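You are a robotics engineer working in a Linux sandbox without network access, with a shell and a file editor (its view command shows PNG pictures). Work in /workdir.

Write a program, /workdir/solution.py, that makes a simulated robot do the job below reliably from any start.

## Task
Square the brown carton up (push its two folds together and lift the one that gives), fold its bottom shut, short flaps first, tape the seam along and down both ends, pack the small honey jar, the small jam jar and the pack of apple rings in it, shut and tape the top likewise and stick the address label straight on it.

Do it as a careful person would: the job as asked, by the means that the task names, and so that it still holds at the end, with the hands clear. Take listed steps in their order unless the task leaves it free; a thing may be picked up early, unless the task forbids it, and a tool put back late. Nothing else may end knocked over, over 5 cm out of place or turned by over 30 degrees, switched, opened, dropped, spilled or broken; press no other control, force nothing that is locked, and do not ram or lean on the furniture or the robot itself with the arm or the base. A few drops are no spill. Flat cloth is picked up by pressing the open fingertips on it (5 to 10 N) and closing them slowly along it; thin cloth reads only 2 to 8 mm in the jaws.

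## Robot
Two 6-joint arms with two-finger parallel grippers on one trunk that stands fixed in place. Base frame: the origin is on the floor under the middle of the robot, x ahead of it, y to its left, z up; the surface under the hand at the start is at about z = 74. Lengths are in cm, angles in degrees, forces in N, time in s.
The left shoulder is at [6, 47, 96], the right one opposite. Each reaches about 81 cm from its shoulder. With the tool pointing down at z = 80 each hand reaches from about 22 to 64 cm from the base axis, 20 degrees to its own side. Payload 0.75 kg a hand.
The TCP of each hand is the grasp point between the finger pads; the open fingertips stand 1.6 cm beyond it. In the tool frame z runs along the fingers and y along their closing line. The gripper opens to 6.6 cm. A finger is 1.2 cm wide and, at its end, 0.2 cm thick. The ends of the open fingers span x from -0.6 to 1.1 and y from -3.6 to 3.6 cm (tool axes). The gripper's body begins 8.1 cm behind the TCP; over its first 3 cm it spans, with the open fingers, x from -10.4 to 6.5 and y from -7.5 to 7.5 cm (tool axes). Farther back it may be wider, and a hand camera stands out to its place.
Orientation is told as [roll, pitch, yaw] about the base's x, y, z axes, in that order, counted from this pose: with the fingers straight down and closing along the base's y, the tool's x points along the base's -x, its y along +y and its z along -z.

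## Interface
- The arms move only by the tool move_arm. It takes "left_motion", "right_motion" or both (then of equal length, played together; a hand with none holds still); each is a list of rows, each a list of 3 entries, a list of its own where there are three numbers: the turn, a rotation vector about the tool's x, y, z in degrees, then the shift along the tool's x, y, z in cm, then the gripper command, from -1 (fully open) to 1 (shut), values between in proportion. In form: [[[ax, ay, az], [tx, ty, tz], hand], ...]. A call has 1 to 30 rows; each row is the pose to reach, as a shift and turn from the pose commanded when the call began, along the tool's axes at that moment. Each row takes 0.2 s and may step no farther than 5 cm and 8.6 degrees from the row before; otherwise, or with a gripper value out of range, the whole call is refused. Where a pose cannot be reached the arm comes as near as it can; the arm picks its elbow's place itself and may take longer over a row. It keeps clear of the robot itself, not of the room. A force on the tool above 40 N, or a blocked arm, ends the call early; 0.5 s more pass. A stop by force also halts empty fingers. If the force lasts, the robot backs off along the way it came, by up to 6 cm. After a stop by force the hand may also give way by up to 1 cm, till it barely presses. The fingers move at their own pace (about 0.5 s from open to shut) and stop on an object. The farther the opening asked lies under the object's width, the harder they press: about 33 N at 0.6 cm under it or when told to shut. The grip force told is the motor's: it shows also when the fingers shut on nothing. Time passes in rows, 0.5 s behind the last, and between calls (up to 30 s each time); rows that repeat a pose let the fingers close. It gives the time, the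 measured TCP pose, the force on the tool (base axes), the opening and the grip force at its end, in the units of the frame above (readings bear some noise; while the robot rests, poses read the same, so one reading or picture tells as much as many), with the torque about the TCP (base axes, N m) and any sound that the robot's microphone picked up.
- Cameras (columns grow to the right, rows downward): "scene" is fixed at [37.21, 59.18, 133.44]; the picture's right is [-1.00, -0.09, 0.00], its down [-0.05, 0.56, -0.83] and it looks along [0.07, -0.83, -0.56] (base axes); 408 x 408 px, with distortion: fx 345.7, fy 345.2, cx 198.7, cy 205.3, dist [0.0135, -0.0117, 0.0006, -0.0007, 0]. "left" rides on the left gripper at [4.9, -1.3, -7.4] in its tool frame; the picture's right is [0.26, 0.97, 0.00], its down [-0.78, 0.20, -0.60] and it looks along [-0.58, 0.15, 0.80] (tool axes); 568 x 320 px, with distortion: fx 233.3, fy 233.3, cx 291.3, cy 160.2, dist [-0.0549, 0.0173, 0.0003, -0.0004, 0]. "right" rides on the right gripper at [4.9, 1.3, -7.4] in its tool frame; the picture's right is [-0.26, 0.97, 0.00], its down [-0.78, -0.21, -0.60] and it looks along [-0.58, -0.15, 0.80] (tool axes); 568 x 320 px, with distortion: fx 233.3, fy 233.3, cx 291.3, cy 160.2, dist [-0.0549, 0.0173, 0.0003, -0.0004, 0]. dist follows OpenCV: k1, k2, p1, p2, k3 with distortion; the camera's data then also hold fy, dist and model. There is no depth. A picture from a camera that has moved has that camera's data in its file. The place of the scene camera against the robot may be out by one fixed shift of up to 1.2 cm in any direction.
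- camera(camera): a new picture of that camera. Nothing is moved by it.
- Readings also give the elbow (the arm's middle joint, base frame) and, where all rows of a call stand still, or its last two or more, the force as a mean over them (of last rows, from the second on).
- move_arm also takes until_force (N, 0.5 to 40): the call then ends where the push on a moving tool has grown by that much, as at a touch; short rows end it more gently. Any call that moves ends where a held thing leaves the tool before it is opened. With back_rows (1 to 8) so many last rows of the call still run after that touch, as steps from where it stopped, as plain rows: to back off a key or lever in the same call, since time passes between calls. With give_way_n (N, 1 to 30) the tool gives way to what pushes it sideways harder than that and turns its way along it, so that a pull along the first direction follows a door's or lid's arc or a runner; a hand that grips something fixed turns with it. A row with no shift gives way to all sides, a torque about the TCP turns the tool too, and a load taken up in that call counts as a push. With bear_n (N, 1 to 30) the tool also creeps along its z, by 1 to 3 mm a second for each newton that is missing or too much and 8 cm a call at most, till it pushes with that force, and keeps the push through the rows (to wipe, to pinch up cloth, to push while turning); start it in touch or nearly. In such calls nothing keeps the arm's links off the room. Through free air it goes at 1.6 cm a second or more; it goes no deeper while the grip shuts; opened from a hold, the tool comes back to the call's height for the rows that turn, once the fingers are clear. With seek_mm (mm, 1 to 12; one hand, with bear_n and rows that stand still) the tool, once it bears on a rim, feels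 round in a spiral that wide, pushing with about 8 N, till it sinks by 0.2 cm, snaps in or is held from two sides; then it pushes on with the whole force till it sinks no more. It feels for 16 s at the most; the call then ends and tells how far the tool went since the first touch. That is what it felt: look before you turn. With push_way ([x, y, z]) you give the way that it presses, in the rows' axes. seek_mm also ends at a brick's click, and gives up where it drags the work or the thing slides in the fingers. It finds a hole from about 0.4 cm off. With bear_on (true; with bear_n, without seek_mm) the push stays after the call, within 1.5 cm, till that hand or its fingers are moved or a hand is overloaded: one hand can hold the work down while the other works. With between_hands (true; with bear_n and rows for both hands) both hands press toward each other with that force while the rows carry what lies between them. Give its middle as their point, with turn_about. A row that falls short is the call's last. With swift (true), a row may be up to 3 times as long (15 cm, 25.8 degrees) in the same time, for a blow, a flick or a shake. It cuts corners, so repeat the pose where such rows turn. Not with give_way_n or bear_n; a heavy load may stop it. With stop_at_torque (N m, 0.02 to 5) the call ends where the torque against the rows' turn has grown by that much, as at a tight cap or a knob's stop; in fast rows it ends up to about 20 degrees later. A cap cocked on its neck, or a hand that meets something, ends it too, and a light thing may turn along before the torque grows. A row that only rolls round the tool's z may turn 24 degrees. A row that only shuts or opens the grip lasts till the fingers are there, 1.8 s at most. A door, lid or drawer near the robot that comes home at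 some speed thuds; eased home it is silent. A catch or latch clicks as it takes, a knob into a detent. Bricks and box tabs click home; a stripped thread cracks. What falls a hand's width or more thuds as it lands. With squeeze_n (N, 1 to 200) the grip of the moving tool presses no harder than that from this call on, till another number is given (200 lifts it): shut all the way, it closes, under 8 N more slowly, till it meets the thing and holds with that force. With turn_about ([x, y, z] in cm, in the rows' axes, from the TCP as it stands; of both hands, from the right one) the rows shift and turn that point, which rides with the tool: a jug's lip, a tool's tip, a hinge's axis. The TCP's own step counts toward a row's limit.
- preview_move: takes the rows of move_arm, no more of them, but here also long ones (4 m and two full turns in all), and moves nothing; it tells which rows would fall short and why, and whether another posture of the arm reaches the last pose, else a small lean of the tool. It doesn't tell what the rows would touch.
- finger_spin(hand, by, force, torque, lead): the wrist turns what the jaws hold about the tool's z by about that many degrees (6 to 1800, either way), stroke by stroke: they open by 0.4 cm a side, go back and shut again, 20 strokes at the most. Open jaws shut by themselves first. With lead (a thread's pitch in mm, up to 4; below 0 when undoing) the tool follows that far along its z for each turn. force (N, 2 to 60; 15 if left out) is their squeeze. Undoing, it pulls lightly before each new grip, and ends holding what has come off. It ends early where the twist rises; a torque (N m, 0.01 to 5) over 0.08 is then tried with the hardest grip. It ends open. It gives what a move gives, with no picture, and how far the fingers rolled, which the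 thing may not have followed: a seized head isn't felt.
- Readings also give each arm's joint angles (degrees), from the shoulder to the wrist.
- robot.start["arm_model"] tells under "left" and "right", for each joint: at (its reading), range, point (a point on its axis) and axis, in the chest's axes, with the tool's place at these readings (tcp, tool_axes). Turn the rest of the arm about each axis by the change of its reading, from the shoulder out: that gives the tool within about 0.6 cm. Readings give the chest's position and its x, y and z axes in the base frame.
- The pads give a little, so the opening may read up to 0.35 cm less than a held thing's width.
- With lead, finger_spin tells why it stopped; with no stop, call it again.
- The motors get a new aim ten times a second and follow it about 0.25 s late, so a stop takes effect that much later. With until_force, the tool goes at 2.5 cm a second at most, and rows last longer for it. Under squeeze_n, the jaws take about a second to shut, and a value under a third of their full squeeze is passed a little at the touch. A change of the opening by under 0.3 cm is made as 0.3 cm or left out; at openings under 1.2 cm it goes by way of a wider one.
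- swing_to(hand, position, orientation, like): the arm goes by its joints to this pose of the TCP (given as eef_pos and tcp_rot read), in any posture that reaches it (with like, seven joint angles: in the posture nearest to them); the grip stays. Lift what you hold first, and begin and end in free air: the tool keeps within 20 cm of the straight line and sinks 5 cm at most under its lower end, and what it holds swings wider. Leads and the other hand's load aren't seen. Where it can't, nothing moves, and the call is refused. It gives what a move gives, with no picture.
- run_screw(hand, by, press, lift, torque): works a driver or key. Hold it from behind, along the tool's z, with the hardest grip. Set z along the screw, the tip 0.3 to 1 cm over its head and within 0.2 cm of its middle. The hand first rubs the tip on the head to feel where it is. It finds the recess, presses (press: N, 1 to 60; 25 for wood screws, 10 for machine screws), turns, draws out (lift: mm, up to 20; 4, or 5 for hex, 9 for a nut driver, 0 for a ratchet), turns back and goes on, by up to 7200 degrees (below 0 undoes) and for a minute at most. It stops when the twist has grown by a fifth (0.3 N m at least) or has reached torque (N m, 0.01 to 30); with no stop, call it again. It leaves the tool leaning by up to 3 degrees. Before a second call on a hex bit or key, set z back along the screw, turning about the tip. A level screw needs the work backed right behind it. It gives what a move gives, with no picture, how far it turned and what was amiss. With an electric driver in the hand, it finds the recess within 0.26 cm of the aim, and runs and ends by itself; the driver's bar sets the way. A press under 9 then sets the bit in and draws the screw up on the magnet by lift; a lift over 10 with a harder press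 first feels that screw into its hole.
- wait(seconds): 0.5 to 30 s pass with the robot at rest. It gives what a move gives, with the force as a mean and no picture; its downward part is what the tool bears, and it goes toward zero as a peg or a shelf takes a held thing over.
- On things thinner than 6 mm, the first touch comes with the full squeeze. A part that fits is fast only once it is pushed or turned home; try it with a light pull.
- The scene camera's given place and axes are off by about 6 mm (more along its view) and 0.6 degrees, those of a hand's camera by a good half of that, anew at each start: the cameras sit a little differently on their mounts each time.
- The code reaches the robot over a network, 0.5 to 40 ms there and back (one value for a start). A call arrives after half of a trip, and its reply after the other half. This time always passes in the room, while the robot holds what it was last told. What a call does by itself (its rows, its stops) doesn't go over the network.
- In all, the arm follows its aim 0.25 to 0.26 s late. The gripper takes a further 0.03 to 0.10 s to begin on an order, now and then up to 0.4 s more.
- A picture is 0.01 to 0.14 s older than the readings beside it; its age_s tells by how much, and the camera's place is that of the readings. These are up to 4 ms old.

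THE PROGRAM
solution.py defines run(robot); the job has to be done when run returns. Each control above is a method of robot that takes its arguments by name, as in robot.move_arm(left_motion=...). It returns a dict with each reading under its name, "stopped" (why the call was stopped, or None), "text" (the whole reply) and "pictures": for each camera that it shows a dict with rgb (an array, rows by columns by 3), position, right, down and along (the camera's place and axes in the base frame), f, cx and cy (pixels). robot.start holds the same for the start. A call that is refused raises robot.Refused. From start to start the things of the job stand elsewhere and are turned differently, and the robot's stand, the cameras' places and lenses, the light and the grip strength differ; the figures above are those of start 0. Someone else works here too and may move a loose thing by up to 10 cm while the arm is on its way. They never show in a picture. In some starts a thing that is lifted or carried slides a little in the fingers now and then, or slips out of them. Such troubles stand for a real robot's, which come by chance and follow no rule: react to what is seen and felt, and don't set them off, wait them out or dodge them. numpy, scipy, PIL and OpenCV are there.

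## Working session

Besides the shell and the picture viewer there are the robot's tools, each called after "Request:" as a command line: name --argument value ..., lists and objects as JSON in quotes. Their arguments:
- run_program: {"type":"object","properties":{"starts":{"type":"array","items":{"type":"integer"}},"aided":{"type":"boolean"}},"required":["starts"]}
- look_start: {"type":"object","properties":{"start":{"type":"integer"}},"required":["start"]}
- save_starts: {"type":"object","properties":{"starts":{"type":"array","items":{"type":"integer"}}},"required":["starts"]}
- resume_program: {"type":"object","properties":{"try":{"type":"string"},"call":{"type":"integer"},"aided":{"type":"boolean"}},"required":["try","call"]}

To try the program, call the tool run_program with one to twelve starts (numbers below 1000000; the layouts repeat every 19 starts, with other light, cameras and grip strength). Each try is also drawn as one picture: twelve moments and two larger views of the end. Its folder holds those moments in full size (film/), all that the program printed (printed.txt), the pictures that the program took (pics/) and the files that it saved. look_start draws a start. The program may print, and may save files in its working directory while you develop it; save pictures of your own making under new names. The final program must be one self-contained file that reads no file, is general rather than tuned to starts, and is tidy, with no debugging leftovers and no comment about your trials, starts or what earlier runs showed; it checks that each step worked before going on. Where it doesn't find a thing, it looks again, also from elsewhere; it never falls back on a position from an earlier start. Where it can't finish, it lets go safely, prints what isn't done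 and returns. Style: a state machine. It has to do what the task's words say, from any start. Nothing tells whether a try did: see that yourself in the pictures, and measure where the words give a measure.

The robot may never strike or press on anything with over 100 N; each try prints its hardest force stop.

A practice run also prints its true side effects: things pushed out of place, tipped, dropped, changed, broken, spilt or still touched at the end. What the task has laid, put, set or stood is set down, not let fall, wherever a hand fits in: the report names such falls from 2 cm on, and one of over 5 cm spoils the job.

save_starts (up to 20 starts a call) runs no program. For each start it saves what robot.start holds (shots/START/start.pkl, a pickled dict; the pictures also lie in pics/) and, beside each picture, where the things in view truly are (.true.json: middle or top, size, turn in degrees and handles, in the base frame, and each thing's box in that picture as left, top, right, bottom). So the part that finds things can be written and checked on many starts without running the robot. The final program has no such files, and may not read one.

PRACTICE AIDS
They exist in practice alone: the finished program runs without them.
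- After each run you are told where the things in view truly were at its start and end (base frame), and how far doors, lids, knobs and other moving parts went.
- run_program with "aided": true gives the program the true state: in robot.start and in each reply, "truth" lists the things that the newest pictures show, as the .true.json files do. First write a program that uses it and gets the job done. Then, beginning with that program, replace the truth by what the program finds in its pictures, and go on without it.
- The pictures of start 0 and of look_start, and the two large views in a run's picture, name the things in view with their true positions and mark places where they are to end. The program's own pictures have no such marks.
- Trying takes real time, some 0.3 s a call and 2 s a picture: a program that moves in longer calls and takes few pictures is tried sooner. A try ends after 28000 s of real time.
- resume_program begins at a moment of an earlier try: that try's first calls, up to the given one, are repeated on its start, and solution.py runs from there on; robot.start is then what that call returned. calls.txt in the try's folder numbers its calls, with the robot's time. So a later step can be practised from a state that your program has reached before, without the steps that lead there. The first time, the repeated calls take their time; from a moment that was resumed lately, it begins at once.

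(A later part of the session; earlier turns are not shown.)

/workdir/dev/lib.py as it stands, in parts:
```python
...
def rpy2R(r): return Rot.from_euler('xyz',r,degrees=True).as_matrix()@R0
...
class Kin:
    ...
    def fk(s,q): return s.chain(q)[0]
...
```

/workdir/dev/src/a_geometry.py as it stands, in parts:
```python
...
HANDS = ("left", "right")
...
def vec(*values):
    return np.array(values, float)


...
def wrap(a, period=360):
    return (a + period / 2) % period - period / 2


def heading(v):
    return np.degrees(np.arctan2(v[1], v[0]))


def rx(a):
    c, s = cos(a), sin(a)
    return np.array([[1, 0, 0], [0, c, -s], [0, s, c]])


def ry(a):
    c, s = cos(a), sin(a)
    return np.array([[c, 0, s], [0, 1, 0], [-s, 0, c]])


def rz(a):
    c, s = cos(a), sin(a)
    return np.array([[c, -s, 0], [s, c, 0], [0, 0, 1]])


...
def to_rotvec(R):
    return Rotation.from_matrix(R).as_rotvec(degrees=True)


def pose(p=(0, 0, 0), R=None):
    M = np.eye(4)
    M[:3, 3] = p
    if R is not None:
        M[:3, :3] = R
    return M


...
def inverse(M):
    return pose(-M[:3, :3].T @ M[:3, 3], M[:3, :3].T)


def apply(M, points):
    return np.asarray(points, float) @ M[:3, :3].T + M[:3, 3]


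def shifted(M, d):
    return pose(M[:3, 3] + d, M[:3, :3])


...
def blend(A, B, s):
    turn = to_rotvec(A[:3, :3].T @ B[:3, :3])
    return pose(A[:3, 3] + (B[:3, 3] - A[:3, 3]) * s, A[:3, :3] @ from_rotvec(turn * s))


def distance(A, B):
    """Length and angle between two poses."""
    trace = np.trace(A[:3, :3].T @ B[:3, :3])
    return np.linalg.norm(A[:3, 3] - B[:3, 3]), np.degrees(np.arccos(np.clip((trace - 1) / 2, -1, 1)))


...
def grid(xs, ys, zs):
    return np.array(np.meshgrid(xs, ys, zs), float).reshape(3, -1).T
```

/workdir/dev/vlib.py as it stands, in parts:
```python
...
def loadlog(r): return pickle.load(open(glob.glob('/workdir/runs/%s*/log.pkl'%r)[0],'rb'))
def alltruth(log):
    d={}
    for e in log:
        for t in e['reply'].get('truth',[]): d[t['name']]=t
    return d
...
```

```bash
cd /workdir/dev; cat layouts.py; python3 - <<'E'
exec(open('/workdir/dev/vlib.py').read())
log=loadlog('053_start18'); tr=alltruth(log)
for n,t in tr.items(): print(n,{k:v for k,v in t.items() if k not in('name','box')})
E
```

```text
import sys,json,glob,pickle; sys.path.insert(0,'/workdir/dev')
from lib import *
def truth(s):
    d={}
    for f in glob.glob('/workdir/shots/%d/**/*.true.json'%s,recursive=True):
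        j=json.load(open(f)); j=j if isinstance(j,list) else j.get('things',j)
        for t in j: d[t['name']]=t
    return d
def poly(c,yaw,a,b):
    R=rz(yaw)[:2,:2]; return np.array([c[:2]+R@A(i*a/2,j*b/2) for i,j in((1,1),(1,-1),(-1,-1),(-1,1))])
if __name__=='__main__':
    ims=[]
    for s in range(19):
        d=truth(s); im=np.full((200,400,3),255,'uint8'); P=lambda p:np.int32(np.column_stack([(40-np.atleast_2d(p)[:,1])*3.6+20,(75-np.atleast_2d(p)[:,0])*3.6]))
        for y in range(-60,41,10): cv2.polylines(im,[P(A([20,y],[75,y]))],0,(225,225,225) if y else (150,150,150))
        for x in range(20,76,10): cv2.polylines(im,[P(A([x,-65],[x,45]))],0,(225,225,225))
        g=lambda n:d.get(n)
        c=g('brown carton'); 
        if c:
            o=np.array(c['centre']); u=rz(c['yaw'])[:,0]; cv2.polylines(im,[P(poly(o+7*u,c['yaw'],34,23.9))],1,(0,90,160),2)
        for n,col,sz in(('farm goods board',(200,0,0),(10,20)),('address label',(0,0,0),(6.4,9.6)),('red tape gun',(0,0,255),(30.7,12.5)),('pack of apple rings',(0,160,0),(8,4.5)),('small jam jar',(90,0,90),(5,5)),('small honey jar',(0,180,220),(5,5))):
            t=g(n)
            if t: cv2.polylines(im,[P(poly(np.array(t['centre']),t['yaw'],*t['size'][:2]))],1,col,1)
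        cv2.putText(im,str(s),(2,14),0,.5,(0,0,0)); ims.append(im)
    ims.append(ims[0]*0)
    cv2.imwrite('/workdir/view/a.png',np.vstack([np.hstack(ims[i:i+4]) for i in range(0,20,4)]))
    print(sorted(set(k for s in range(19) for k in truth(s))))
    print([s for s in range(19) if 'red tape gun' in truth(s)])
brown carton {'centre': [45.4, -8.2, 74.2], 'size': [20.0, 9.6, 0.4], 'yaw': -89.0, 'tilt': 0, 'foot_top_z': [74.0, 74.3]}
small honey jar {'centre': [47.6, 20.8, 78.2], 'size': [5.0, 5.0, 6.8], 'yaw': -74.0, 'tilt': 0, 'foot_top_z': [74.8, 81.6]}
brown carton inside {'top': [41.2, -8.2, 81.3], 'size': [18.8, 12.8], 'yaw': -89.0}
small jam jar {'centre': [40.6, 18.8, 78.2], 'size': [5.0, 5.0, 6.8], 'yaw': -74.0, 'tilt': 0, 'foot_top_z': [74.8, 81.6]}
pack of apple rings {'centre': [33.5, 16.8, 78.3], 'size': [8.0, 4.5, 7.0], 'yaw': -74.0, 'tilt': 0, 'foot_top_z': [74.8, 81.8]}
address label {'centre': [57.8, 16.5, 81.5], 'size': [6.4, 9.6, 0.0], 'yaw': -90.0, 'tilt': 0, 'foot_top_z': [81.4, 81.6]}
brown carton left bottom flap {'centre': [37.3, -5.2, 74.8], 'handles': [[34.6, -7.5, 74.9]], 'moves': 'turns', 'axis': [0.01, -1.0, 0.03], 'pivot': [40.9, -5.2, 74.8], 'now': 0.0, 'shut_open': [90.0, 0.0]}
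brown carton front bottom flap {'centre': [37.0, -8.3, 74.2], 'handles': [[34.2, -5.0, 74.2]], 'moves': 'turns', 'axis': [-0.01, 1.0, 0.0], 'pivot': [40.6, -8.2, 74.2], 'now': 0.0, 'shut_open': [90.0, 0.0]}
brown carton back bottom flap {'centre': [37.1, -22.2, 75.1], 'handles': [[34.4, -25.5, 75.1]], 'moves': 'turns', 'axis': [0.01, -1.0, 0.0], 'pivot': [40.7, -22.2, 75.1], 'now': 0.0, 'shut_open': [90.0, 0.0]}
brown carton left wall {'centre': [45.3, -5.2, 74.8], 'moves': 'turns', 'axis': [-1.0, -0.01, 0.0], 'pivot': [45.4, -12.2, 74.9], 'now': 2.0, 'shut_open': [90.0, 0.0]}
brown carton right bottom flap {'centre': [37.5, -25.3, 74.4], 'handles': [[34.8, -23.0, 74.3]], 'moves': 'turns', 'axis': [-0.01, 1.0, -0.03], 'pivot': [41.1, -25.2, 74.4], 'now': -0.0, 'shut_open': [90.0, 0.0]}
farm goods board {'centre': [40.6, 18.8, 74.4], 'size': [10.0, 20.0, 0.8], 'yaw': -74.0, 'tilt': 0, 'foot_top_z': [74.0, 74.8]}
brown carton back wall {'centre': [45.5, -22.2, 75.1], 'moves': 'turns', 'axis': [-1.0, -0.01, 0.0], 'pivot': [45.6, -32.2, 74.9], 'now': 178.0, 'shut_open': [90.0, 0.0]}
brown carton right wall {'centre': [45.5, -25.2, 74.4], 'moves': 'turns', 'axis': [-1.0, -0.01, 0.0], 'pivot': [45.5, -18.2, 74.3], 'now': 2.0, 'shut_open': [90.0, 0.0]}
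brown carton left top flap {'centre': [53.3, -5.1, 74.8], 'handles': [[56.1, -5.1, 74.8]], 'moves': 'turns', 'axis': [-0.01, 1.0, -0.03], 'pivot': [49.8, -5.1, 74.8], 'now': 0.0, 'shut_open': [90.0, 0.0]}
brown carton front top flap {'centre': [53.8, -8.1, 74.2], 'handles': [[56.5, -8.1, 74.2]], 'moves': 'turns', 'axis': [0.01, -1.0, 0.0], 'pivot': [50.2, -8.1, 74.2], 'now': 0.0, 'shut_open': [90.0, 0.0]}
brown carton back top flap {'centre': [53.9, -22.1, 75.1], 'handles': [[56.6, -22.1, 75.1]], 'moves': 'turns', 'axis': [-0.01, 1.0, 0.0], 'pivot': [50.3, -22.1, 75.1], 'now': 0.0, 'shut_open': [90.0, 0.0]}
red tape gun {'centre': [46.2, -42.2, 76.9], 'size': [30.7, 12.5, 5.8], 'yaw': -10.0, 'tilt': 0, 'foot_top_z': [74.0, 79.8], 'handles': [[36.7, -42.3, 76.9]]}
brown carton right top flap {'centre': [53.5, -25.1, 74.4], 'handles': [[56.3, -25.1, 74.4]], 'moves': 'turns', 'axis': [0.01, -1.0, 0.03], 'pivot': [50.0, -25.1, 74.4], 'now': -0.0, 'shut_open': [90.0, 0.0]}
label feeder {'centre': [61.3, 16.5, 77.7], 'size': [12.0, 11.8, 7.5], 'yaw': -90.0, 'tilt': 0, 'foot_top_z': [74.0, 81.5]}
```

```bash
cd /workdir/dev; python3 layouts.py; cp ../view/a.png ../view/layouts.png; python3 - <<'E'
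import cv2,glob,numpy as np
a=cv2.imread('/workdir/runs/053_start18/p005_scene_all.png'); b=cv2.imread('/workdir/runs/053_start5/p005_scene_all.png'); c=cv2.imread('/workdir/runs/053_start13/p005_scene_all.png')
cv2.imwrite('/workdir/view/b.png',cv2.resize(np.hstack([a,b,c]),None,fx=1.3,fy=1.3,interpolation=cv2.INTER_CUBIC))
E
```

```text
['address label', 'brown carton', 'brown carton back bottom flap', 'brown carton back top flap', 'brown carton back wall', 'brown carton front bottom flap', 'brown carton front top flap', 'brown carton inside', 'brown carton left bottom flap', 'brown carton left top flap', 'brown carton left wall', 'brown carton right bottom flap', 'brown carton right top flap', 'brown carton right wall', 'farm goods board', 'label feeder', 'pack of apple rings', 'red tape gun', 'small honey jar', 'small jam jar']
[4, 5, 6, 8, 9, 10]
```

View /workdir/view/layouts.png

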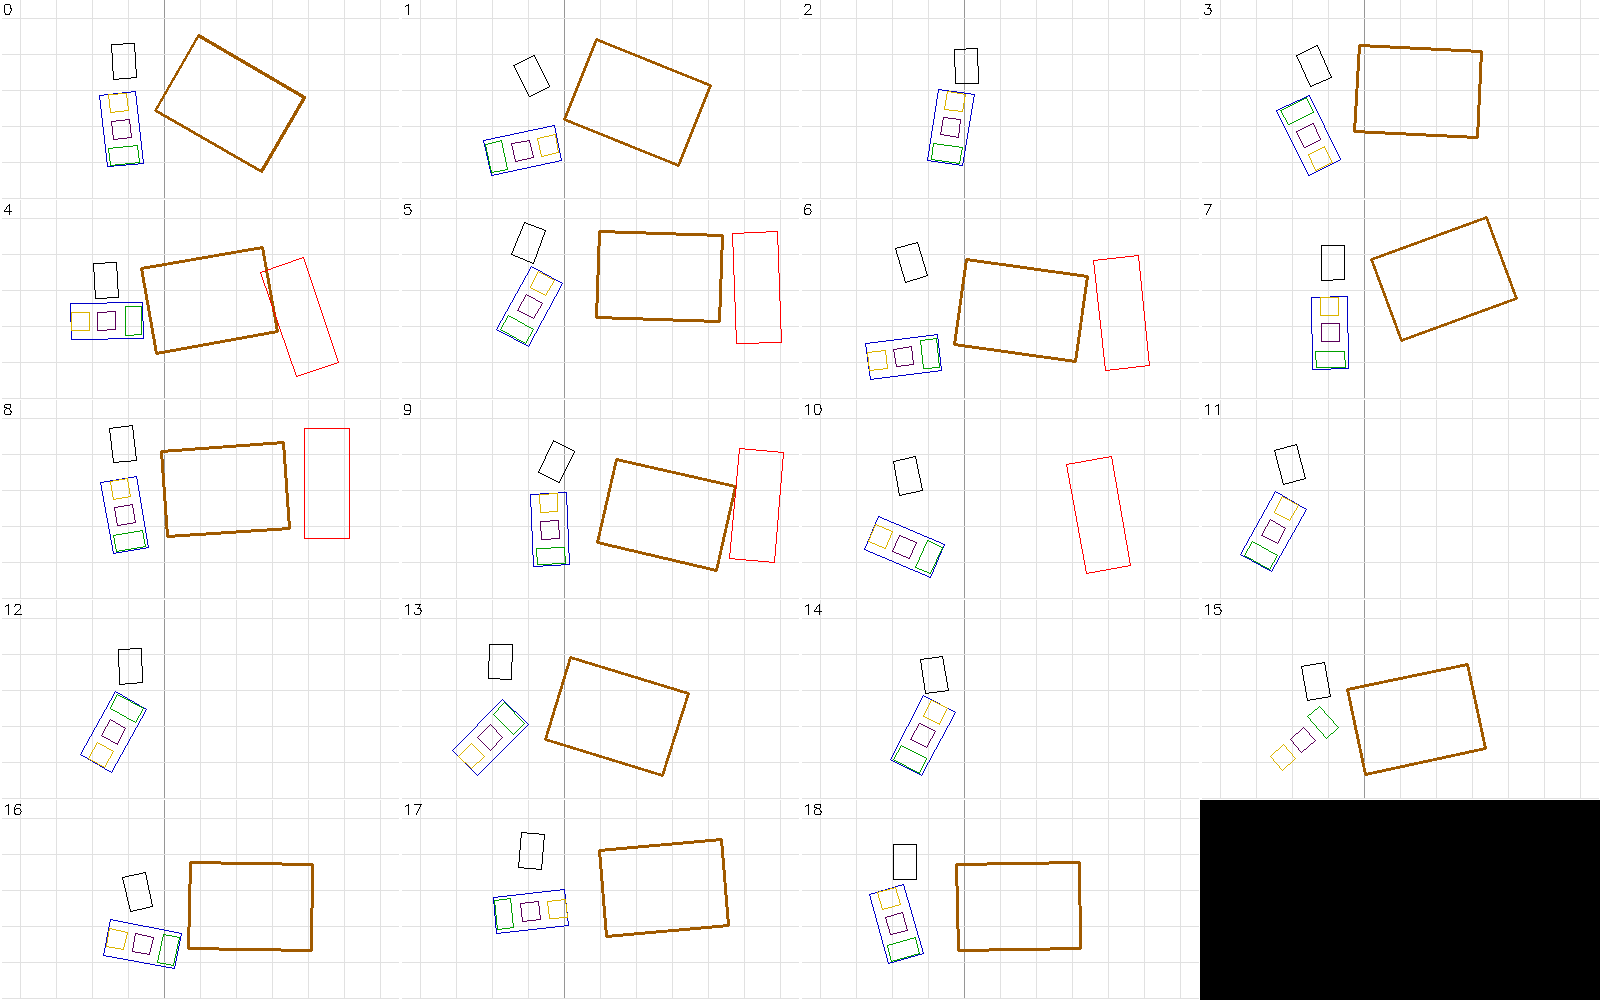

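View /workdir/view/b.png

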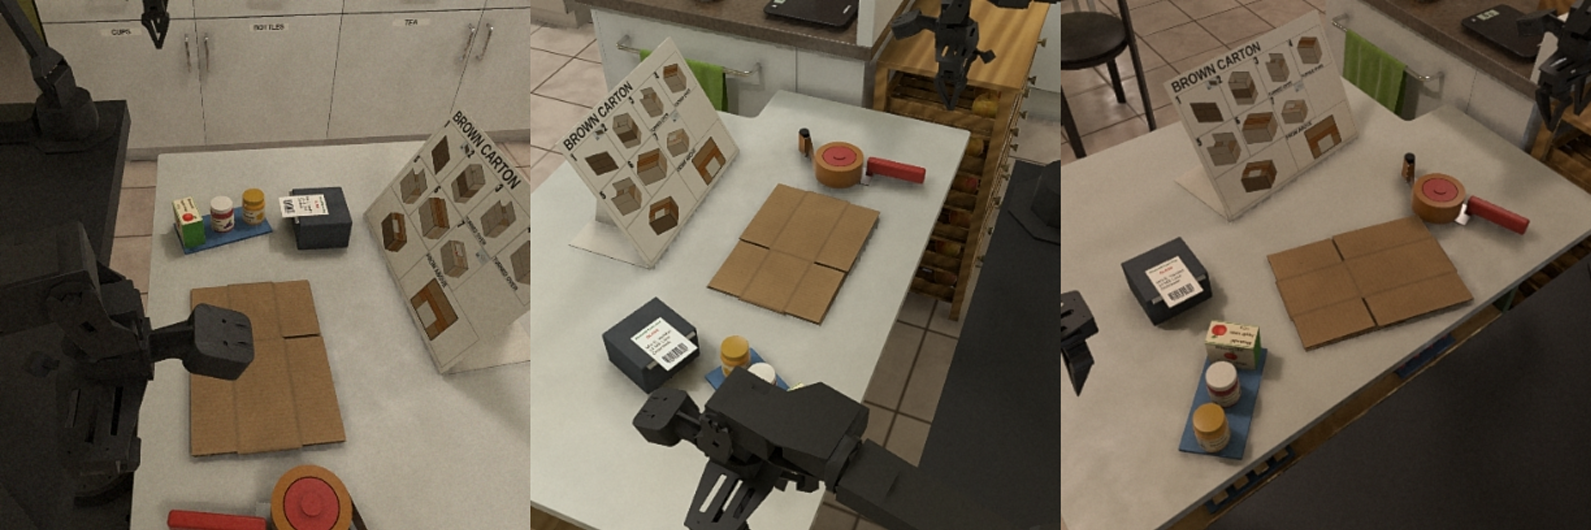

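```bash
cd /workdir; ls runs/051_start18/*.png | xargs -n1 basename | tr '\n' ' '; cat dev/crop.py; python3 - <<'E'
import cv2,glob,numpy as np
f=sorted(glob.glob('/workdir/runs/051_start18/p*_pre.png'))
ims=[cv2.imread(x) for x in f[:6]]
cv2.imwrite('/workdir/view/a.png',np.vstack([np.hstack(ims[:3]),np.hstack(ims[3:6])]))
E
```

```text
film.png p158_scene_.png p167_scene_.png p170_left_pre.png p177_scene_relay.png p180_right_pre.png p184_right_over.png p186_right_in.png p188_right_down.png p191_scene_packed.png p194_left_pre.png p201_scene_relay.png p204_right_pre.png p208_right_over.png p210_right_in.png p212_right_down.png p215_scene_packed.png p218_left_pre.png p225_scene_relay.png p228_right_pre.png p233_right_over.png p235_right_in.png p237_right_down.png p240_scene_packed.png p241_right_all.png """crop.py RUN scale cols  pat:x0,y0,x1,y1[:f] ..."""
import sys,glob,os,cv2,numpy as np
r=sys.argv[1]; r=sorted(glob.glob('/workdir/runs/*'),key=os.path.getmtime)[-1] if r=='-' else glob.glob('/workdir/runs/%s_*'%r)[0]
ims=[]
for a in sys.argv[4:]:
    p=a.split(':'); 
    for f in sorted(glob.glob(r+'/p*%s*.png'%p[0])):
        im=cv2.imread(f)
        if len(p)>1 and p[1]: x0,y0,x1,y1=map(int,p[1].split(',')); im=im[y0:y1,x0:x1]
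        if len(p)>2: im=im[::-1,::-1]
        s=float(sys.argv[2]); im=cv2.resize((255*(im/255.)**.8).astype('uint8'),None,fx=s,fy=s,interpolation=cv2.INTER_CUBIC if s>1 else cv2.INTER_AREA)
        cv2.putText(im,os.path.basename(f)[1:-4],(2,12),0,.4,(0,255,255)); ims.append(im)
c=int(sys.argv[3]); H=max(i.shape[0] for i in ims); W=max(i.shape[1] for i in ims)
ims=[np.pad(i,((0,H-i.shape[0]),(0,W-i.shape[1]),(0,0))) for i in ims]; ims+=[ims[0]*0]*(-len(ims)%c)
cv2.imwrite('/workdir/view/a.png',np.vstack([np.hstack(ims[i:i+c]) for i in range(0,len(ims),c)]))
```

View /workdir/view/a.png

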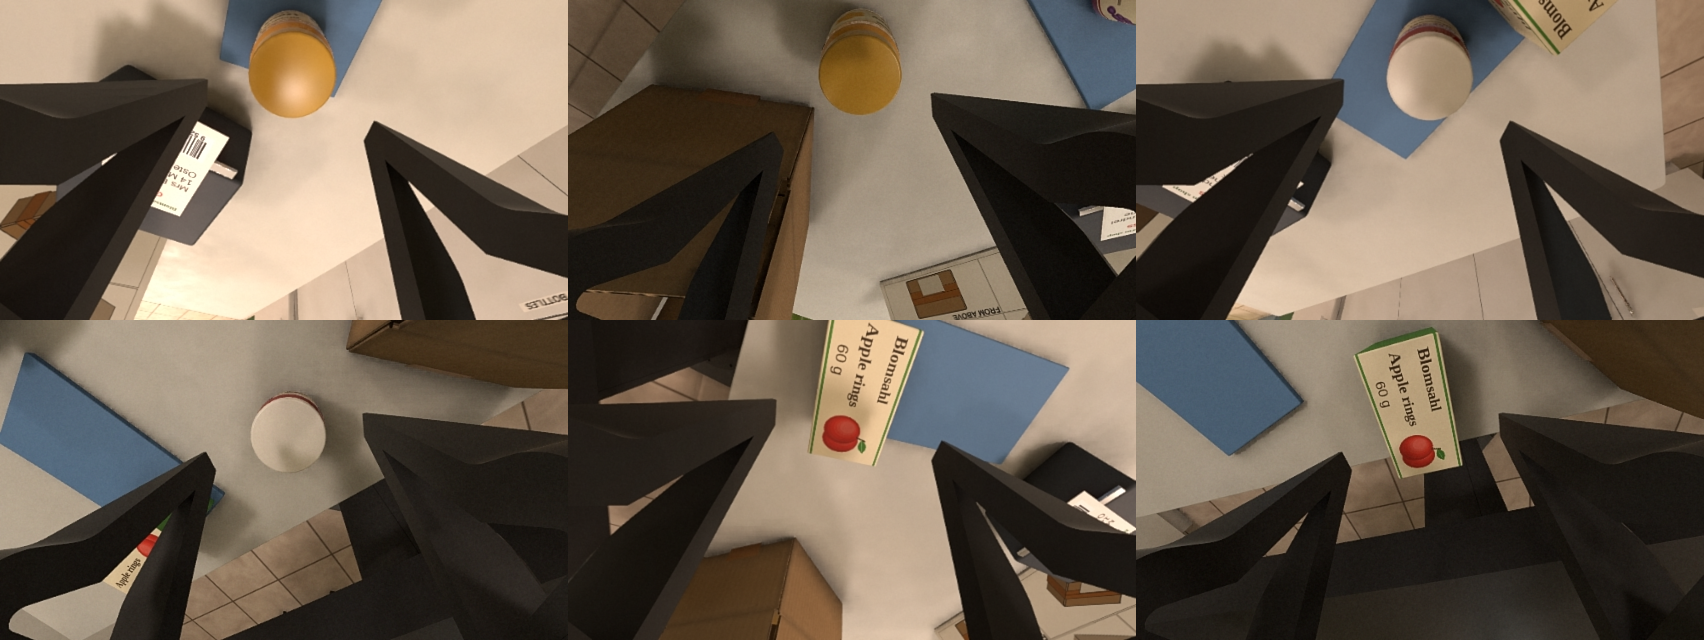

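```bash
cd /workdir/dev; python3 - <<'E'
exec(open('/workdir/dev/vlib.py').read())
for s in range(19):
    d=pickle.load(open('/workdir/shots/%d/start.pkl'%s,'rb'))
    e=[]
    for h in HANDS:
        k=L.Kin(h); q=np.array(d[h+'_joint angles'])[[0,1,3,4,5,6]]*k.sg; e.append(distance(k.fk(q),pose(d[h+'_eef_pos'],L.rpy2R(d[h+'_tcp_rot']))))
    p=d['pictures']['scene']
    print(s,np.round(np.ravel(e),2),d['chest position'],np.round(p['position']),np.round(p['along'],2),round(p['f']),p['rgb'].shape)
print(d.keys()); print(d['pictures']['left'].keys())
log=loadlog('052'); print({(e['kind'],tuple(e['reply'].get('pictures',{}))) for e in log}); print([e['reply'] for e in log if e['kind']=='pic'][0].keys())
st=set()
for f in glob.glob('/workdir/runs/0[2-5]*/log.pkl'):
    if '053' in f: continue
    for e in pickle.load(open(f,'rb')):
        if e['reply'].get('stopped'): st.add(str(e['reply']['stopped'])[:110])
print(st)
E
grep -h '!!' /workdir/runs/0[3-5]*/printed.txt | cut -c1-220 | sed 's/[0-9.]\+/N/g' | sort | uniq -c | sort -rn | head -20
```

```text
0 [0.06 0.11 0.04 0.06] [0.02, -0.01, 95.99] [ 37.  59. 133.] [ 0.07 -0.83 -0.56] 346 (408, 408, 3)
1 [0.02 0.11 0.05 0.07] [-0.0, -0.0, 96.0] [ 15. -66. 152.] [ 0.3   0.65 -0.7 ] 352 (408, 408, 3)
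2 [0.03 0.04 0.05 0.07] [-0.01, 0.0, 96.01] [  16. -110.  169.] [ 0.28  0.72 -0.64] 556 (408, 408, 3)
3 [0.02 0.12 0.07 0.09] [-0.01, 0.0, 96.0] [ 35. -90. 185.] [ 0.08  0.66 -0.75] 511 (408, 408, 3)
4 [0.05 0.06 0.04 0.03] [-0.01, -0.0, 96.02] [-14.  47. 180.] [ 0.47 -0.41 -0.79] 556 (408, 408, 3)
5 [0.03 0.08 0.03 0.08] [-0.01, -0.01, 96.01] [ 14.  71. 177.] [ 0.27 -0.66 -0.7 ] 556 (408, 408, 3)
6 [0.03 0.13 0.07 0.15] [0.0, 0.02, 96.0] [ 28.  72. 141.] [ 0.09 -0.8  -0.6 ] 351 (408, 408, 3)
7 [0.04 0.06 0.04 0.11] [-0.01, -0.01, 96.01] [ 31.  54. 144.] [ 0.14 -0.74 -0.66] 399 (408, 408, 3)
8 [0.04 0.13 0.03 0.12] [-0.01, -0.01, 95.99] [ 15.  79. 165.] [ 0.22 -0.55 -0.81] 352 (408, 408, 3)
9 [0.08 0.11 0.03 0.06] [0.01, 0.0, 95.99] [ 38.  55. 139.] [ 0.03 -0.81 -0.58] 388 (408, 408, 3)
10 [0.03 0.15 0.03 0.11] [0.0, 0.0, 96.0] [ 49.  72. 142.] [-0.09 -0.79 -0.61] 332 (408, 408, 3)
11 [0.04 0.15 0.03 0.08] [-0.02, -0.01, 96.0] [ -5. -84. 169.] [ 0.4   0.68 -0.62] 510 (408, 408, 3)
12 [0.03 0.14 0.09 0.06] [-0.01, -0.01, 96.0] [ 41.  45. 168.] [-0.02 -0.53 -0.85] 358 (408, 408, 3)
13 [0.06 0.11 0.06 0.04] [0.01, -0.01, 96.0] [ -9.  37. 160.] [ 0.52 -0.39 -0.76] 445 (408, 408, 3)
14 [0.03 0.07 0.04 0.06] [-0.01, 0.0, 96.01] [ 26. -57. 157.] [ 0.2   0.58 -0.79] 387 (408, 408, 3)
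15 [0.03 0.11 0.04 0.12] [-0.0, -0.01, 96.0] [ 30. -74. 137.] [ 0.14  0.79 -0.6 ] 373 (408, 408, 3)
16 [0.05 0.11 0.05 0.09] [-0.02, 0.01, 96.0] [ 15. -78. 141.] [ 0.32  0.71 -0.63] 447 (408, 408, 3)
17 [0.05 0.1  0.04 0.06] [0.01, -0.0, 95.99] [ 12. -79. 139.] [ 0.48  0.67 -0.57] 390 (408, 408, 3)
18 [0.04 0.15 0.04 0.12] [0.0, -0.01, 96.01] [ 40. -61. 148.] [ 0.06  0.68 -0.73] 380 (408, 408, 3)
dict_keys(['stopped', 'text', 'clock', 'left_eef_pos', 'left_tcp_rot', 'left_force', 'left_wrist_torque', 'left_finger_gap', 'left_finger_force', 'left_joint angles', 'left_elbow', 'right_eef_pos', 'right_tcp_rot', 'right_force', 'right_wrist_torque', 'right_finger_gap', 'right_finger_force', 'right_joint angles', 'right_elbow', 'chest position', 'chest axes', 'pictures', 'arm_model'])
dict_keys(['position', 'right', 'down', 'along', 'f', 'cx', 'cy', 'fy', 'dist', 'model', 'age_s', 'rgb'])
{('swing', ()), ('move', ()), ('wait', ()), ('pic', ('scene',)), ('pic', ('right',))}
dict_keys(['stopped', 'taken', 'truth', 'pictures'])
{'stopped in row 1 (right hand): the held thing left the tool; the commanded pose is now the measured one', 'stopped in row 8 (right hand): the force on the tool passed its limit at 44 N (the readings are from after the', 'stopped in row 3 (right hand): the held thing left the tool; the commanded pose is now the measured one', 'stopped in row 30 (right hand): the force on the tool passed its limit at 41 N (the readings are from after th', 'stopped in row 10 (right hand): the force on the tool passed its limit at 50 N (the readings are from after th', 'stopped in row 2 (left hand): the force on the tool passed its limit at 42 N (the readings are from after the ', 'stopped in row 5 (right hand): the force on the tool passed its limit at 44 N (the readings are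 from after the', 'stopped in row 1 (right hand): the arm was blocked (hand on something outside); the commanded pose is now the ', 'stopped in row 2 (left hand): the held thing left the tool; the commanded pose is now the measured one', 'stopped in row 16 (right hand): the force on the tool passed its limit at 40 N (the readings are from after th', 'stopped in row 8 (right hand): the force on the tool passed its limit at 45 N (the readings are from after the', 'stopped in row 9 (left hand): the force on the tool passed its limit at 40 N (the readings are from after the '}
     13    !! N move heard: rip
      8    !! N move heard: rip, rip
      5    !! N move heard: snap
      2    !! N move stopped in row N (right hand): the force on the tool passed its limit at N N (the readings are from after the stop); the commanded pose is now the me
      2    !! N move stopped in row N (left hand): the force on the tool passed its limit at N N (the readings are from after the stop); the commanded pose is now the mea
      2    !! N move left hand out of reach, approached as far as the arm can: row N (row N: the arm would meet the robot's body; short by N cm and N degrees)
      1    !! N move stopped in row N (right hand): the held thing left the tool; the commanded pose is now the measured one
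      1    !! N move stopped in row N (right hand): the force on the tool passed its limit at N N (the readings are from after the stop); the commanded pose is now the m
      1    !! N move stopped in row N (right hand): the arm was blocked (hand on something outside); the commanded pose is now the measured one
      1    !! N move stopped in row N (left hand): the held thing left the tool; the commanded pose is now the measured one
      1    !! N move heard: snap, rip
      1    !! N move heard: rip, rip, rip, rip
      1    !! N move heard: rip, rip, rip
```

```bash
cd /workdir/dev; cat > src/b_robot.py <<'E'
# ---------------------------------------------------------------- the robot

OPEN = 6.6
TIP = 1.6  # the fingertips' place beyond the TCP
DOWN = np.diag([-1.0, 1, -1])


class Trouble(Exception):
    """A step did not turn out as it should."""


class Stopped(Trouble):
    """A move was cut short."""


def tip(point, R):
    """The tool pose that puts the middle between the fingertips at a point."""
    return pose(point - R[:, 2] * TIP, R)


@functools.lru_cache(None)
def hand_points(gap=OPEN):
    """Points on the outside of the fingers, their rail, the camera, the housing and the wrist."""
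    points = [grid([-2.3, 2.3], np.linspace(-7.5, 7.5, 9), [-8.1, -11]), grid([4.3, 6.6], [-2.6, 0, 2.6], [-7.7, -10.2]),
              grid([-3.5, 3.5], [-3, 3], [-13, -16, -20])]
    points += [grid([x], [-3, 0, 3], [z]) for x, z in ((-7, -12.5), (-8.7, -11.5), (-10.4, -10.5), (-13, -13), (-12, -15.5))]
    for back in (0, 1, 2, 3, 4.5, 6, 7.4):
        points.append(grid(vec(-1, 0, 1) * (0.6 + 0.324 * back), vec(-1, 1) * (gap / 2 + 0.2 + 0.306 * back), [TIP - back]))
    return np.vstack(points)


def clearance(points, solids):
    """The least distance from the points to the solids, each a pose, half sizes and a radius around them."""
    least = 99.0
    for M, half, radius in solids:
        beyond = abs((points - M[:3, 3]) @ M[:3, :3]) - half
        least = min(least, (np.linalg.norm(np.maximum(beyond, 0), axis=1) + np.minimum(beyond.max(1), 0)).min() - radius)
    return least


class Arm:
    """One arm: its kinematics, what its readings are off by and what it was last told."""

    UPPER, FORE, HAND, BEND = 30.585, 30.0, 19.972, 11.225
    FLANGE = ry(-90) @ DOWN
    LOW, HIGH = vec(-175, -104, 2, -175, -105, -175), vec(175, 70, 178, 175, 126, 175)
    SAG = vec(0, -1.03, -0.33, 0, 0, 0)  # by how much a command has to lead a joint: against weight,
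    PLAY = vec(0.17, 1.0, 0.45, 0.28, 0.3, 0.22)  # against friction,
    STIFFNESS = vec(2.9, 4.3, 3.6, 1.15, 1.8, 0.38)  # and against a load (N m per degree)

    def __init__(self, hand, reply):
        self.hand = hand
        self.shoulder = vec(6, 47 if hand == "left" else -47, 96)
        self.signs = vec(-1, 1, 1, -1, 1, -1) if hand == "left" else np.ones(6)
        self.offset = np.zeros(6)
        self.trend = np.zeros(6)
        self.jaws = OPEN
        self.read(reply)
        self.rest()

    def read(self, reply):
        turn = Rotation.from_euler("xyz", reply[f"{self.hand}_tcp_rot"], degrees=True).as_matrix()
        self.told = pose(reply[f"{self.hand}_eef_pos"], turn @ DOWN)
        self.reading = self.refined(self.told, np.delete(reply[f"{self.hand}_joint angles"], 2) * self.signs)
        self.gap = reply[f"{self.hand}_finger_gap"]

    def refined(self, told, reading):
        q = self.solve(told, reading)
        return reading if q is None or abs(q - reading).max() > 3 else q

    def rest(self):
        """Note that the arm is commanded to where it is."""
        self.command, self.goal, self.load = self.told, self.tool, np.zeros(6)

    @property
    def q(self):
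        return self.reading + self.offset

    @property
    def tool(self):
        return self.forward(self.q)

    def chain(self, q):
        """The tool's pose, a point on each joint's axis, and these axes."""
        waist = rz(q[0])
        elbow = self.shoulder + waist @ ry(q[1] + self.BEND) @ Z * self.UPPER
        fore = waist @ ry(q[1] + q[2] - 90)
        wrist = elbow + fore[:, 0] * self.FORE
        rolled = fore @ rx(q[3])
        bent = rolled @ ry(q[4])
        R = bent @ rx(q[5]) @ self.FLANGE
        return (pose(wrist + R[:, 2] * self.HAND, R), np.array([self.shoulder] * 2 + [elbow] + [wrist] * 3),
                np.array([Z, waist[:, 1], waist[:, 1], fore[:, 0], rolled[:, 1], bent[:, 0]]))

    def forward(self, q):
        return self.chain(q)[0]

    def solve(self, M, near=None):
        """Joint angles for a tool pose, or None; with near, those of the nearer wrist posture."""
        d = M[:3, 3] - M[:3, 2] * self.HAND - self.shoulder
        span = np.linalg.norm(d)
        if not 10 < span < self.UPPER + self.FORE - 0.02:
            return None
        dip = np.degrees(np.arccos(d[2] / span))
        a, b = np.degrees(np.arccos([(m * m + span * span - n * n) / (2 * m * span)
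                                     for m, n in ((self.UPPER, self.FORE), (self.FORE, self.UPPER))]))
        W = (rz(heading(d)) @ ry(dip + b - 90)).T @ M[:3, :3] @ self.FLANGE.T
        wrist = np.degrees([np.arctan2(W[1, 0], -W[2, 0]), np.arccos(min(max(W[0, 0], -1), 1)), np.arctan2(W[0, 1], W[0, 2])])
        q = vec(heading(d), dip - a - self.BEND, a + b + self.BEND, *wrist)
        if near is None:
            return q
        return min((near + wrap(option - near) for option in (q, self.flipped(q))), key=lambda o: abs(o - near).sum())

    @staticmethod
    def flipped(q):
        return wrap(q * vec(1, 1, 1, 1, -1, 1) + vec(0, 0, 0, 180, 0, 180))

    def margin(self, q):
        """Degrees left to the nearest joint limit or to the stretched elbow."""
        if q is None:
            return -99.0
        return min((q - self.offset - self.LOW).min(), (self.HIGH - q + self.offset).min(), q[2] - 22)

    def posture(self, way):
        """The joint angles at the start of a way from which all of it is best followed, and their least margin."""
        first = self.solve(way[0])
        if first is None:
            return None, -99.0
        poses = [blend(A, B, s) for A, B in zip(way, way[1:]) for s in np.linspace(0, 1, int(distance(A, B)[1] / 25) + 3)[1:]]
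        options = []
        for start in (first, self.flipped(first)):
            q, least = start, self.margin(start)
            for M in poses:
                q = self.solve(M, q)
                least = min(least, self.margin(q))
                if q is None:
                    break
            options.append((100 * min(least, 5) + 10 * min(least, 30) - abs(start - self.q).sum(), start, least))
        return max(options, key=lambda option: option[0])[1:]

    def body(self, q, gap=OPEN):
        """Points on the hand and along the forearm."""
        M, joints, _ = self.chain(q)
        fore = np.linspace(joints[3], joints[2], 6)
        return np.vstack([apply(M, hand_points(gap)), fore - 3.5 * Z, fore + 3 * Y, fore - 3 * Y])

    def commands(self, targets):
        """The poses to command so that the tool gets to each target's pose and exerts its load there."""
        q, trend, out = self.q, self.trend, []
        for M, load, _ in targets:
            new = self.solve(M, q)
            if self.margin(new) < -12 or ((new - self.offset < self.LOW - 2) | (new - self.offset > self.HIGH + 2)).any():
                raise Trouble(f"the {self.hand} hand does not reach {M[:3, 3].round()}")
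            moving = abs(new - q) > 0.06
            trend, q = np.where(moving, np.sign(new - q), trend), np.where(moving, new, q)
            _, joints, axes = self.chain(new)
            torque = np.cross(axes, M[:3, 3] - joints) @ load[:3] / 100 + axes @ load[3:]
            lead = new - self.offset + self.SAG + self.PLAY * trend + torque / self.STIFFNESS
            out.append((self.forward(np.clip(lead, self.LOW + 0.1, self.HIGH - 0.1)), trend))
        return out

    def stations(self, poses, loads, jaws):
        """A way as a list of (pose, load, opening) that begins with the present one; None keeps a value."""
        poses = np.reshape(self.goal if poses is None else poses, (-1, 4, 4))
        loads = np.atleast_2d(self.load if loads is None else np.asarray(loads, float))
        loads = np.pad(loads, ((0, 0), (0, 6 - loads.shape[1])))
        openings = np.atleast_1d(self.jaws if jaws is None else jaws)
        first = (self.goal, self.load, self.jaws if len(openings) > 1 else openings[0])
        return [first] + [tuple(v[min(i, len(v) - 1)] for v in (poses, loads, openings)) for i in range(len(poses))]


class Rig:
    """Moves both arms by true tool poses and by the forces that the tools are to exert."""

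    def __init__(self, robot):
        self.robot = robot
        self.arms = {hand: Arm(hand, robot.start) for hand in HANDS}
        self.heard = []

    def call(self, control, **arguments):
        try:
            reply = getattr(self.robot, control)(**arguments)
        except self.robot.Refused as refusal:
            raise Trouble(f"{control} was refused: {refusal}") from refusal
        for arm in self.arms.values():
            arm.read(reply)
        for line in reply["text"].splitlines():
            if line.startswith("heard:"):
                self.heard += [sound.strip() for sound in line[6:].split(",")]
        return reply

    def wait(self, seconds):
        self.call("wait", seconds=seconds)

    def swing(self, hand, q):
        arm = self.arms[hand]
        M = arm.forward(q - arm.offset)
        turn = Rotation.from_matrix(M[:3, :3] @ DOWN).as_euler("xyz", degrees=True)
        reply = self.call("swing_to", hand=hand, position=M[:3, 3].tolist(), orientation=turn.tolist(),
                          like=np.insert((q - arm.offset) * arm.signs, 2, 0).tolist())
        arm.command, arm.goal, arm.load = M, arm.forward(q), np.zeros(6)
        if reply["stopped"]:
            arm.rest()
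            raise Stopped(reply["stopped"])

    def go(self, hand, poses=None, force=None, jaws=None, **options):
        self.move({hand: (poses, force, jaws)}, **options)

    def move(self, ways, step=2.5, turn=6.0, hold=0, **options):
        """Play a way (poses, loads, openings) for one hand or for each, in rows of at most step and turn."""
        stations = {hand: self.arms[hand].stations(*way) for hand, way in ways.items()}
        count = max(map(len, stations.values()))
        stations = {hand: way + way[-1:] * (count - len(way)) for hand, way in stations.items()}
        targets = {hand: [] for hand in ways}
        for i in range(1, count):
            pairs = {hand: way[i - 1:i + 1] for hand, way in stations.items()}
            rows = max(np.max(vec(*distance(a[0], b[0]), np.linalg.norm(b[1] - a[1]), 1) / (step, turn, 2, 1)) for a, b in pairs.values())
            for hand, (a, b) in pairs.items():
                targets[hand] += [(blend(a[0], b[0], s), a[1] + (b[1] - a[1]) * s, a[2] + (b[2] - a[2]) * s)
                                  for s in np.linspace(0, 1, int(rows + 0.999) + 1)[1:]]
        targets = {hand: way + way[-1:] * hold for hand, way in targets.items()}
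        for _ in range(4):
            done = self.play(targets, options)
            if done is None:
                return
            targets = {hand: way[done:] for hand, way in targets.items()}
        raise Stopped("the move is cut short again and again")

    def play(self, targets, options):
        """Send the targets as rows. Returns None, or the target to go on from after a harmless stop."""
        commands = {hand: self.arms[hand].commands(way) for hand, way in targets.items()}
        last, rows = {hand: self.arms[hand].command for hand in targets}, []
        for i in range(len(next(iter(targets.values())))):
            parts = max(np.max(vec(*distance(last[hand], commands[hand][i][0])) / (4.9, 8.4)) for hand in targets)
            for s in np.linspace(0, 1, int(parts) + 2)[1:]:
                rows.append((i, {hand: blend(last[hand], commands[hand][i][0], s) for hand in targets}))
            last = rows[-1][1]
        for first in range(0, len(rows), 30):
            batch, motions = rows[first:first + 30], {}
            for hand in targets:
                steps = [(inverse(self.arms[hand].command) @ poses[hand], targets[hand][i][2]) for i, poses in batch]
                motions[f"{hand}_motion"] = [[to_rotvec(D[:3, :3]).tolist(), D[:3, 3].tolist(), float(1 - 2 * np.clip(jaws / OPEN, 0, 1))]
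                                             for D, jaws in steps]
            reply = self.call("move_arm", **motions, **options)
            cut = reply["stopped"] or next((line for line in reply["text"].splitlines() if "hand out of reach" in line), None)
            row = re.search(r"stopped in row (\d+)", cut or "")
            i, poses = batch[min(int(row[1]), len(batch)) - 1 if row else -1]
            for hand in targets:
                arm = self.arms[hand]
                (arm.goal, arm.load, arm.jaws), arm.command, arm.trend = targets[hand][i], poses[hand], commands[hand][i][1]
                if cut:
                    arm.rest()
            if cut and "left the tool" in cut and all(targets[hand][i][2] > 0.5 for hand in targets if f"({hand} hand)" in cut):
                return i
            if cut:
                raise Stopped(cut)
        return None

    def free(self, hand, joints, solids, gap=OPEN):
        """The least clearance from the solids while the joints go straight from each posture to the next."""
        arm = self.arms[hand]
        between = [q for a, b in zip(joints, joints[1:]) for q in np.linspace(a, b, int(abs((b - a) * (3, 3, 2, 1, 1, 0.7)).max() / 9) + 2)]
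        return min(clearance(arm.body(q, gap), solids) for q in between)

    def travel(self, hand, way, solids):
        """Swing through free air to the first pose of a way, in the posture that suits all of it."""
        arm = self.arms[hand]
        goal, margin = arm.posture(way)
        if margin < -10:
            raise Trouble(f"the {hand} hand does not reach {way[0][:3, 3].round()}")
        inward = [vec(0, 0, 0), vec(0, 0, 8), vec(-3, 0, 16), vec(-6, arm.shoulder[1] / 5, 22), vec(-10, arm.shoulder[1] / 2.5, 25)]
        ends = [[q for q in (arm.solve(shifted(arm.forward(end), d), end) for d in inward) if arm.margin(q) > -10] or [end] for end in (arm.q, goal)]
        needed = min(3.0, *(clearance(arm.body(q), solids) - 0.3 for q in (arm.q, goal)))
        best = None
        for i, j in sorted(itertools.product(*(range(len(e)) for e in ends)), key=lambda pair: (max(pair), sum(pair))):
            joints = [arm.q, ends[0][i], ends[1][j], goal]
            room = self.free(hand, joints, solids)
            if best is None or room > best[0]:
                best = room, joints
            if room >= needed:
                break
        for a, b in zip(best[1], best[1][1:]):
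            if abs(b - a).max() > 0.01:
                for q in np.linspace(a, b, int(abs((b - a) * (1.5, 1.5, 1.5, 1, 1, 0.4)).max() / 75) + 2)[1:]:
                    self.swing(hand, q)


E
python3 - <<'E'
p='/workdir/dev/src/a_geometry.py'; s=open(p).read()
s=s.replace('import cv2\n','import functools\nimport itertools\nimport re\n\nimport cv2\n'); open(p,'w').write(s)
E
python3 crop.py 052 1.6 2 right_find right_ready; cp ../view/a.png ../view/b.png; ls ../runs/02[0-3]*/*.png | head -30
```

```text
../runs/020_start18/film.png
../runs/020_start18/p004_right_find.png
../runs/020_start18/p006_right_at.png
../runs/020_start18/p008_right_grip.png
../runs/020_start18/p010_right_up.png
../runs/021_start18/film.png
../runs/022_start18/film.png
../runs/022_start18/p016_left_0.png
../runs/022_start18/p017_right_0.png
../runs/022_start18/p018_scene_0.png
../runs/022_start18/p021_left_1.png
../runs/022_start18/p025_left_2.png
../runs/022_start18/p026_right_2.png
../runs/022_start18/p027_scene_2.png
../runs/022_start18/p029_left_3.png
../runs/022_start18/p030_right_3.png
../runs/022_start18/p031_scene_3.png
../runs/023_start18/film.png
../runs/023_start18/p004_right_find.png
../runs/023_start18/p019_right_find.png
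../runs/023_start18/p034_right_find.png
../runs/023_start18/p049_right_find.png
../runs/023_start18/p064_right_find.png
```

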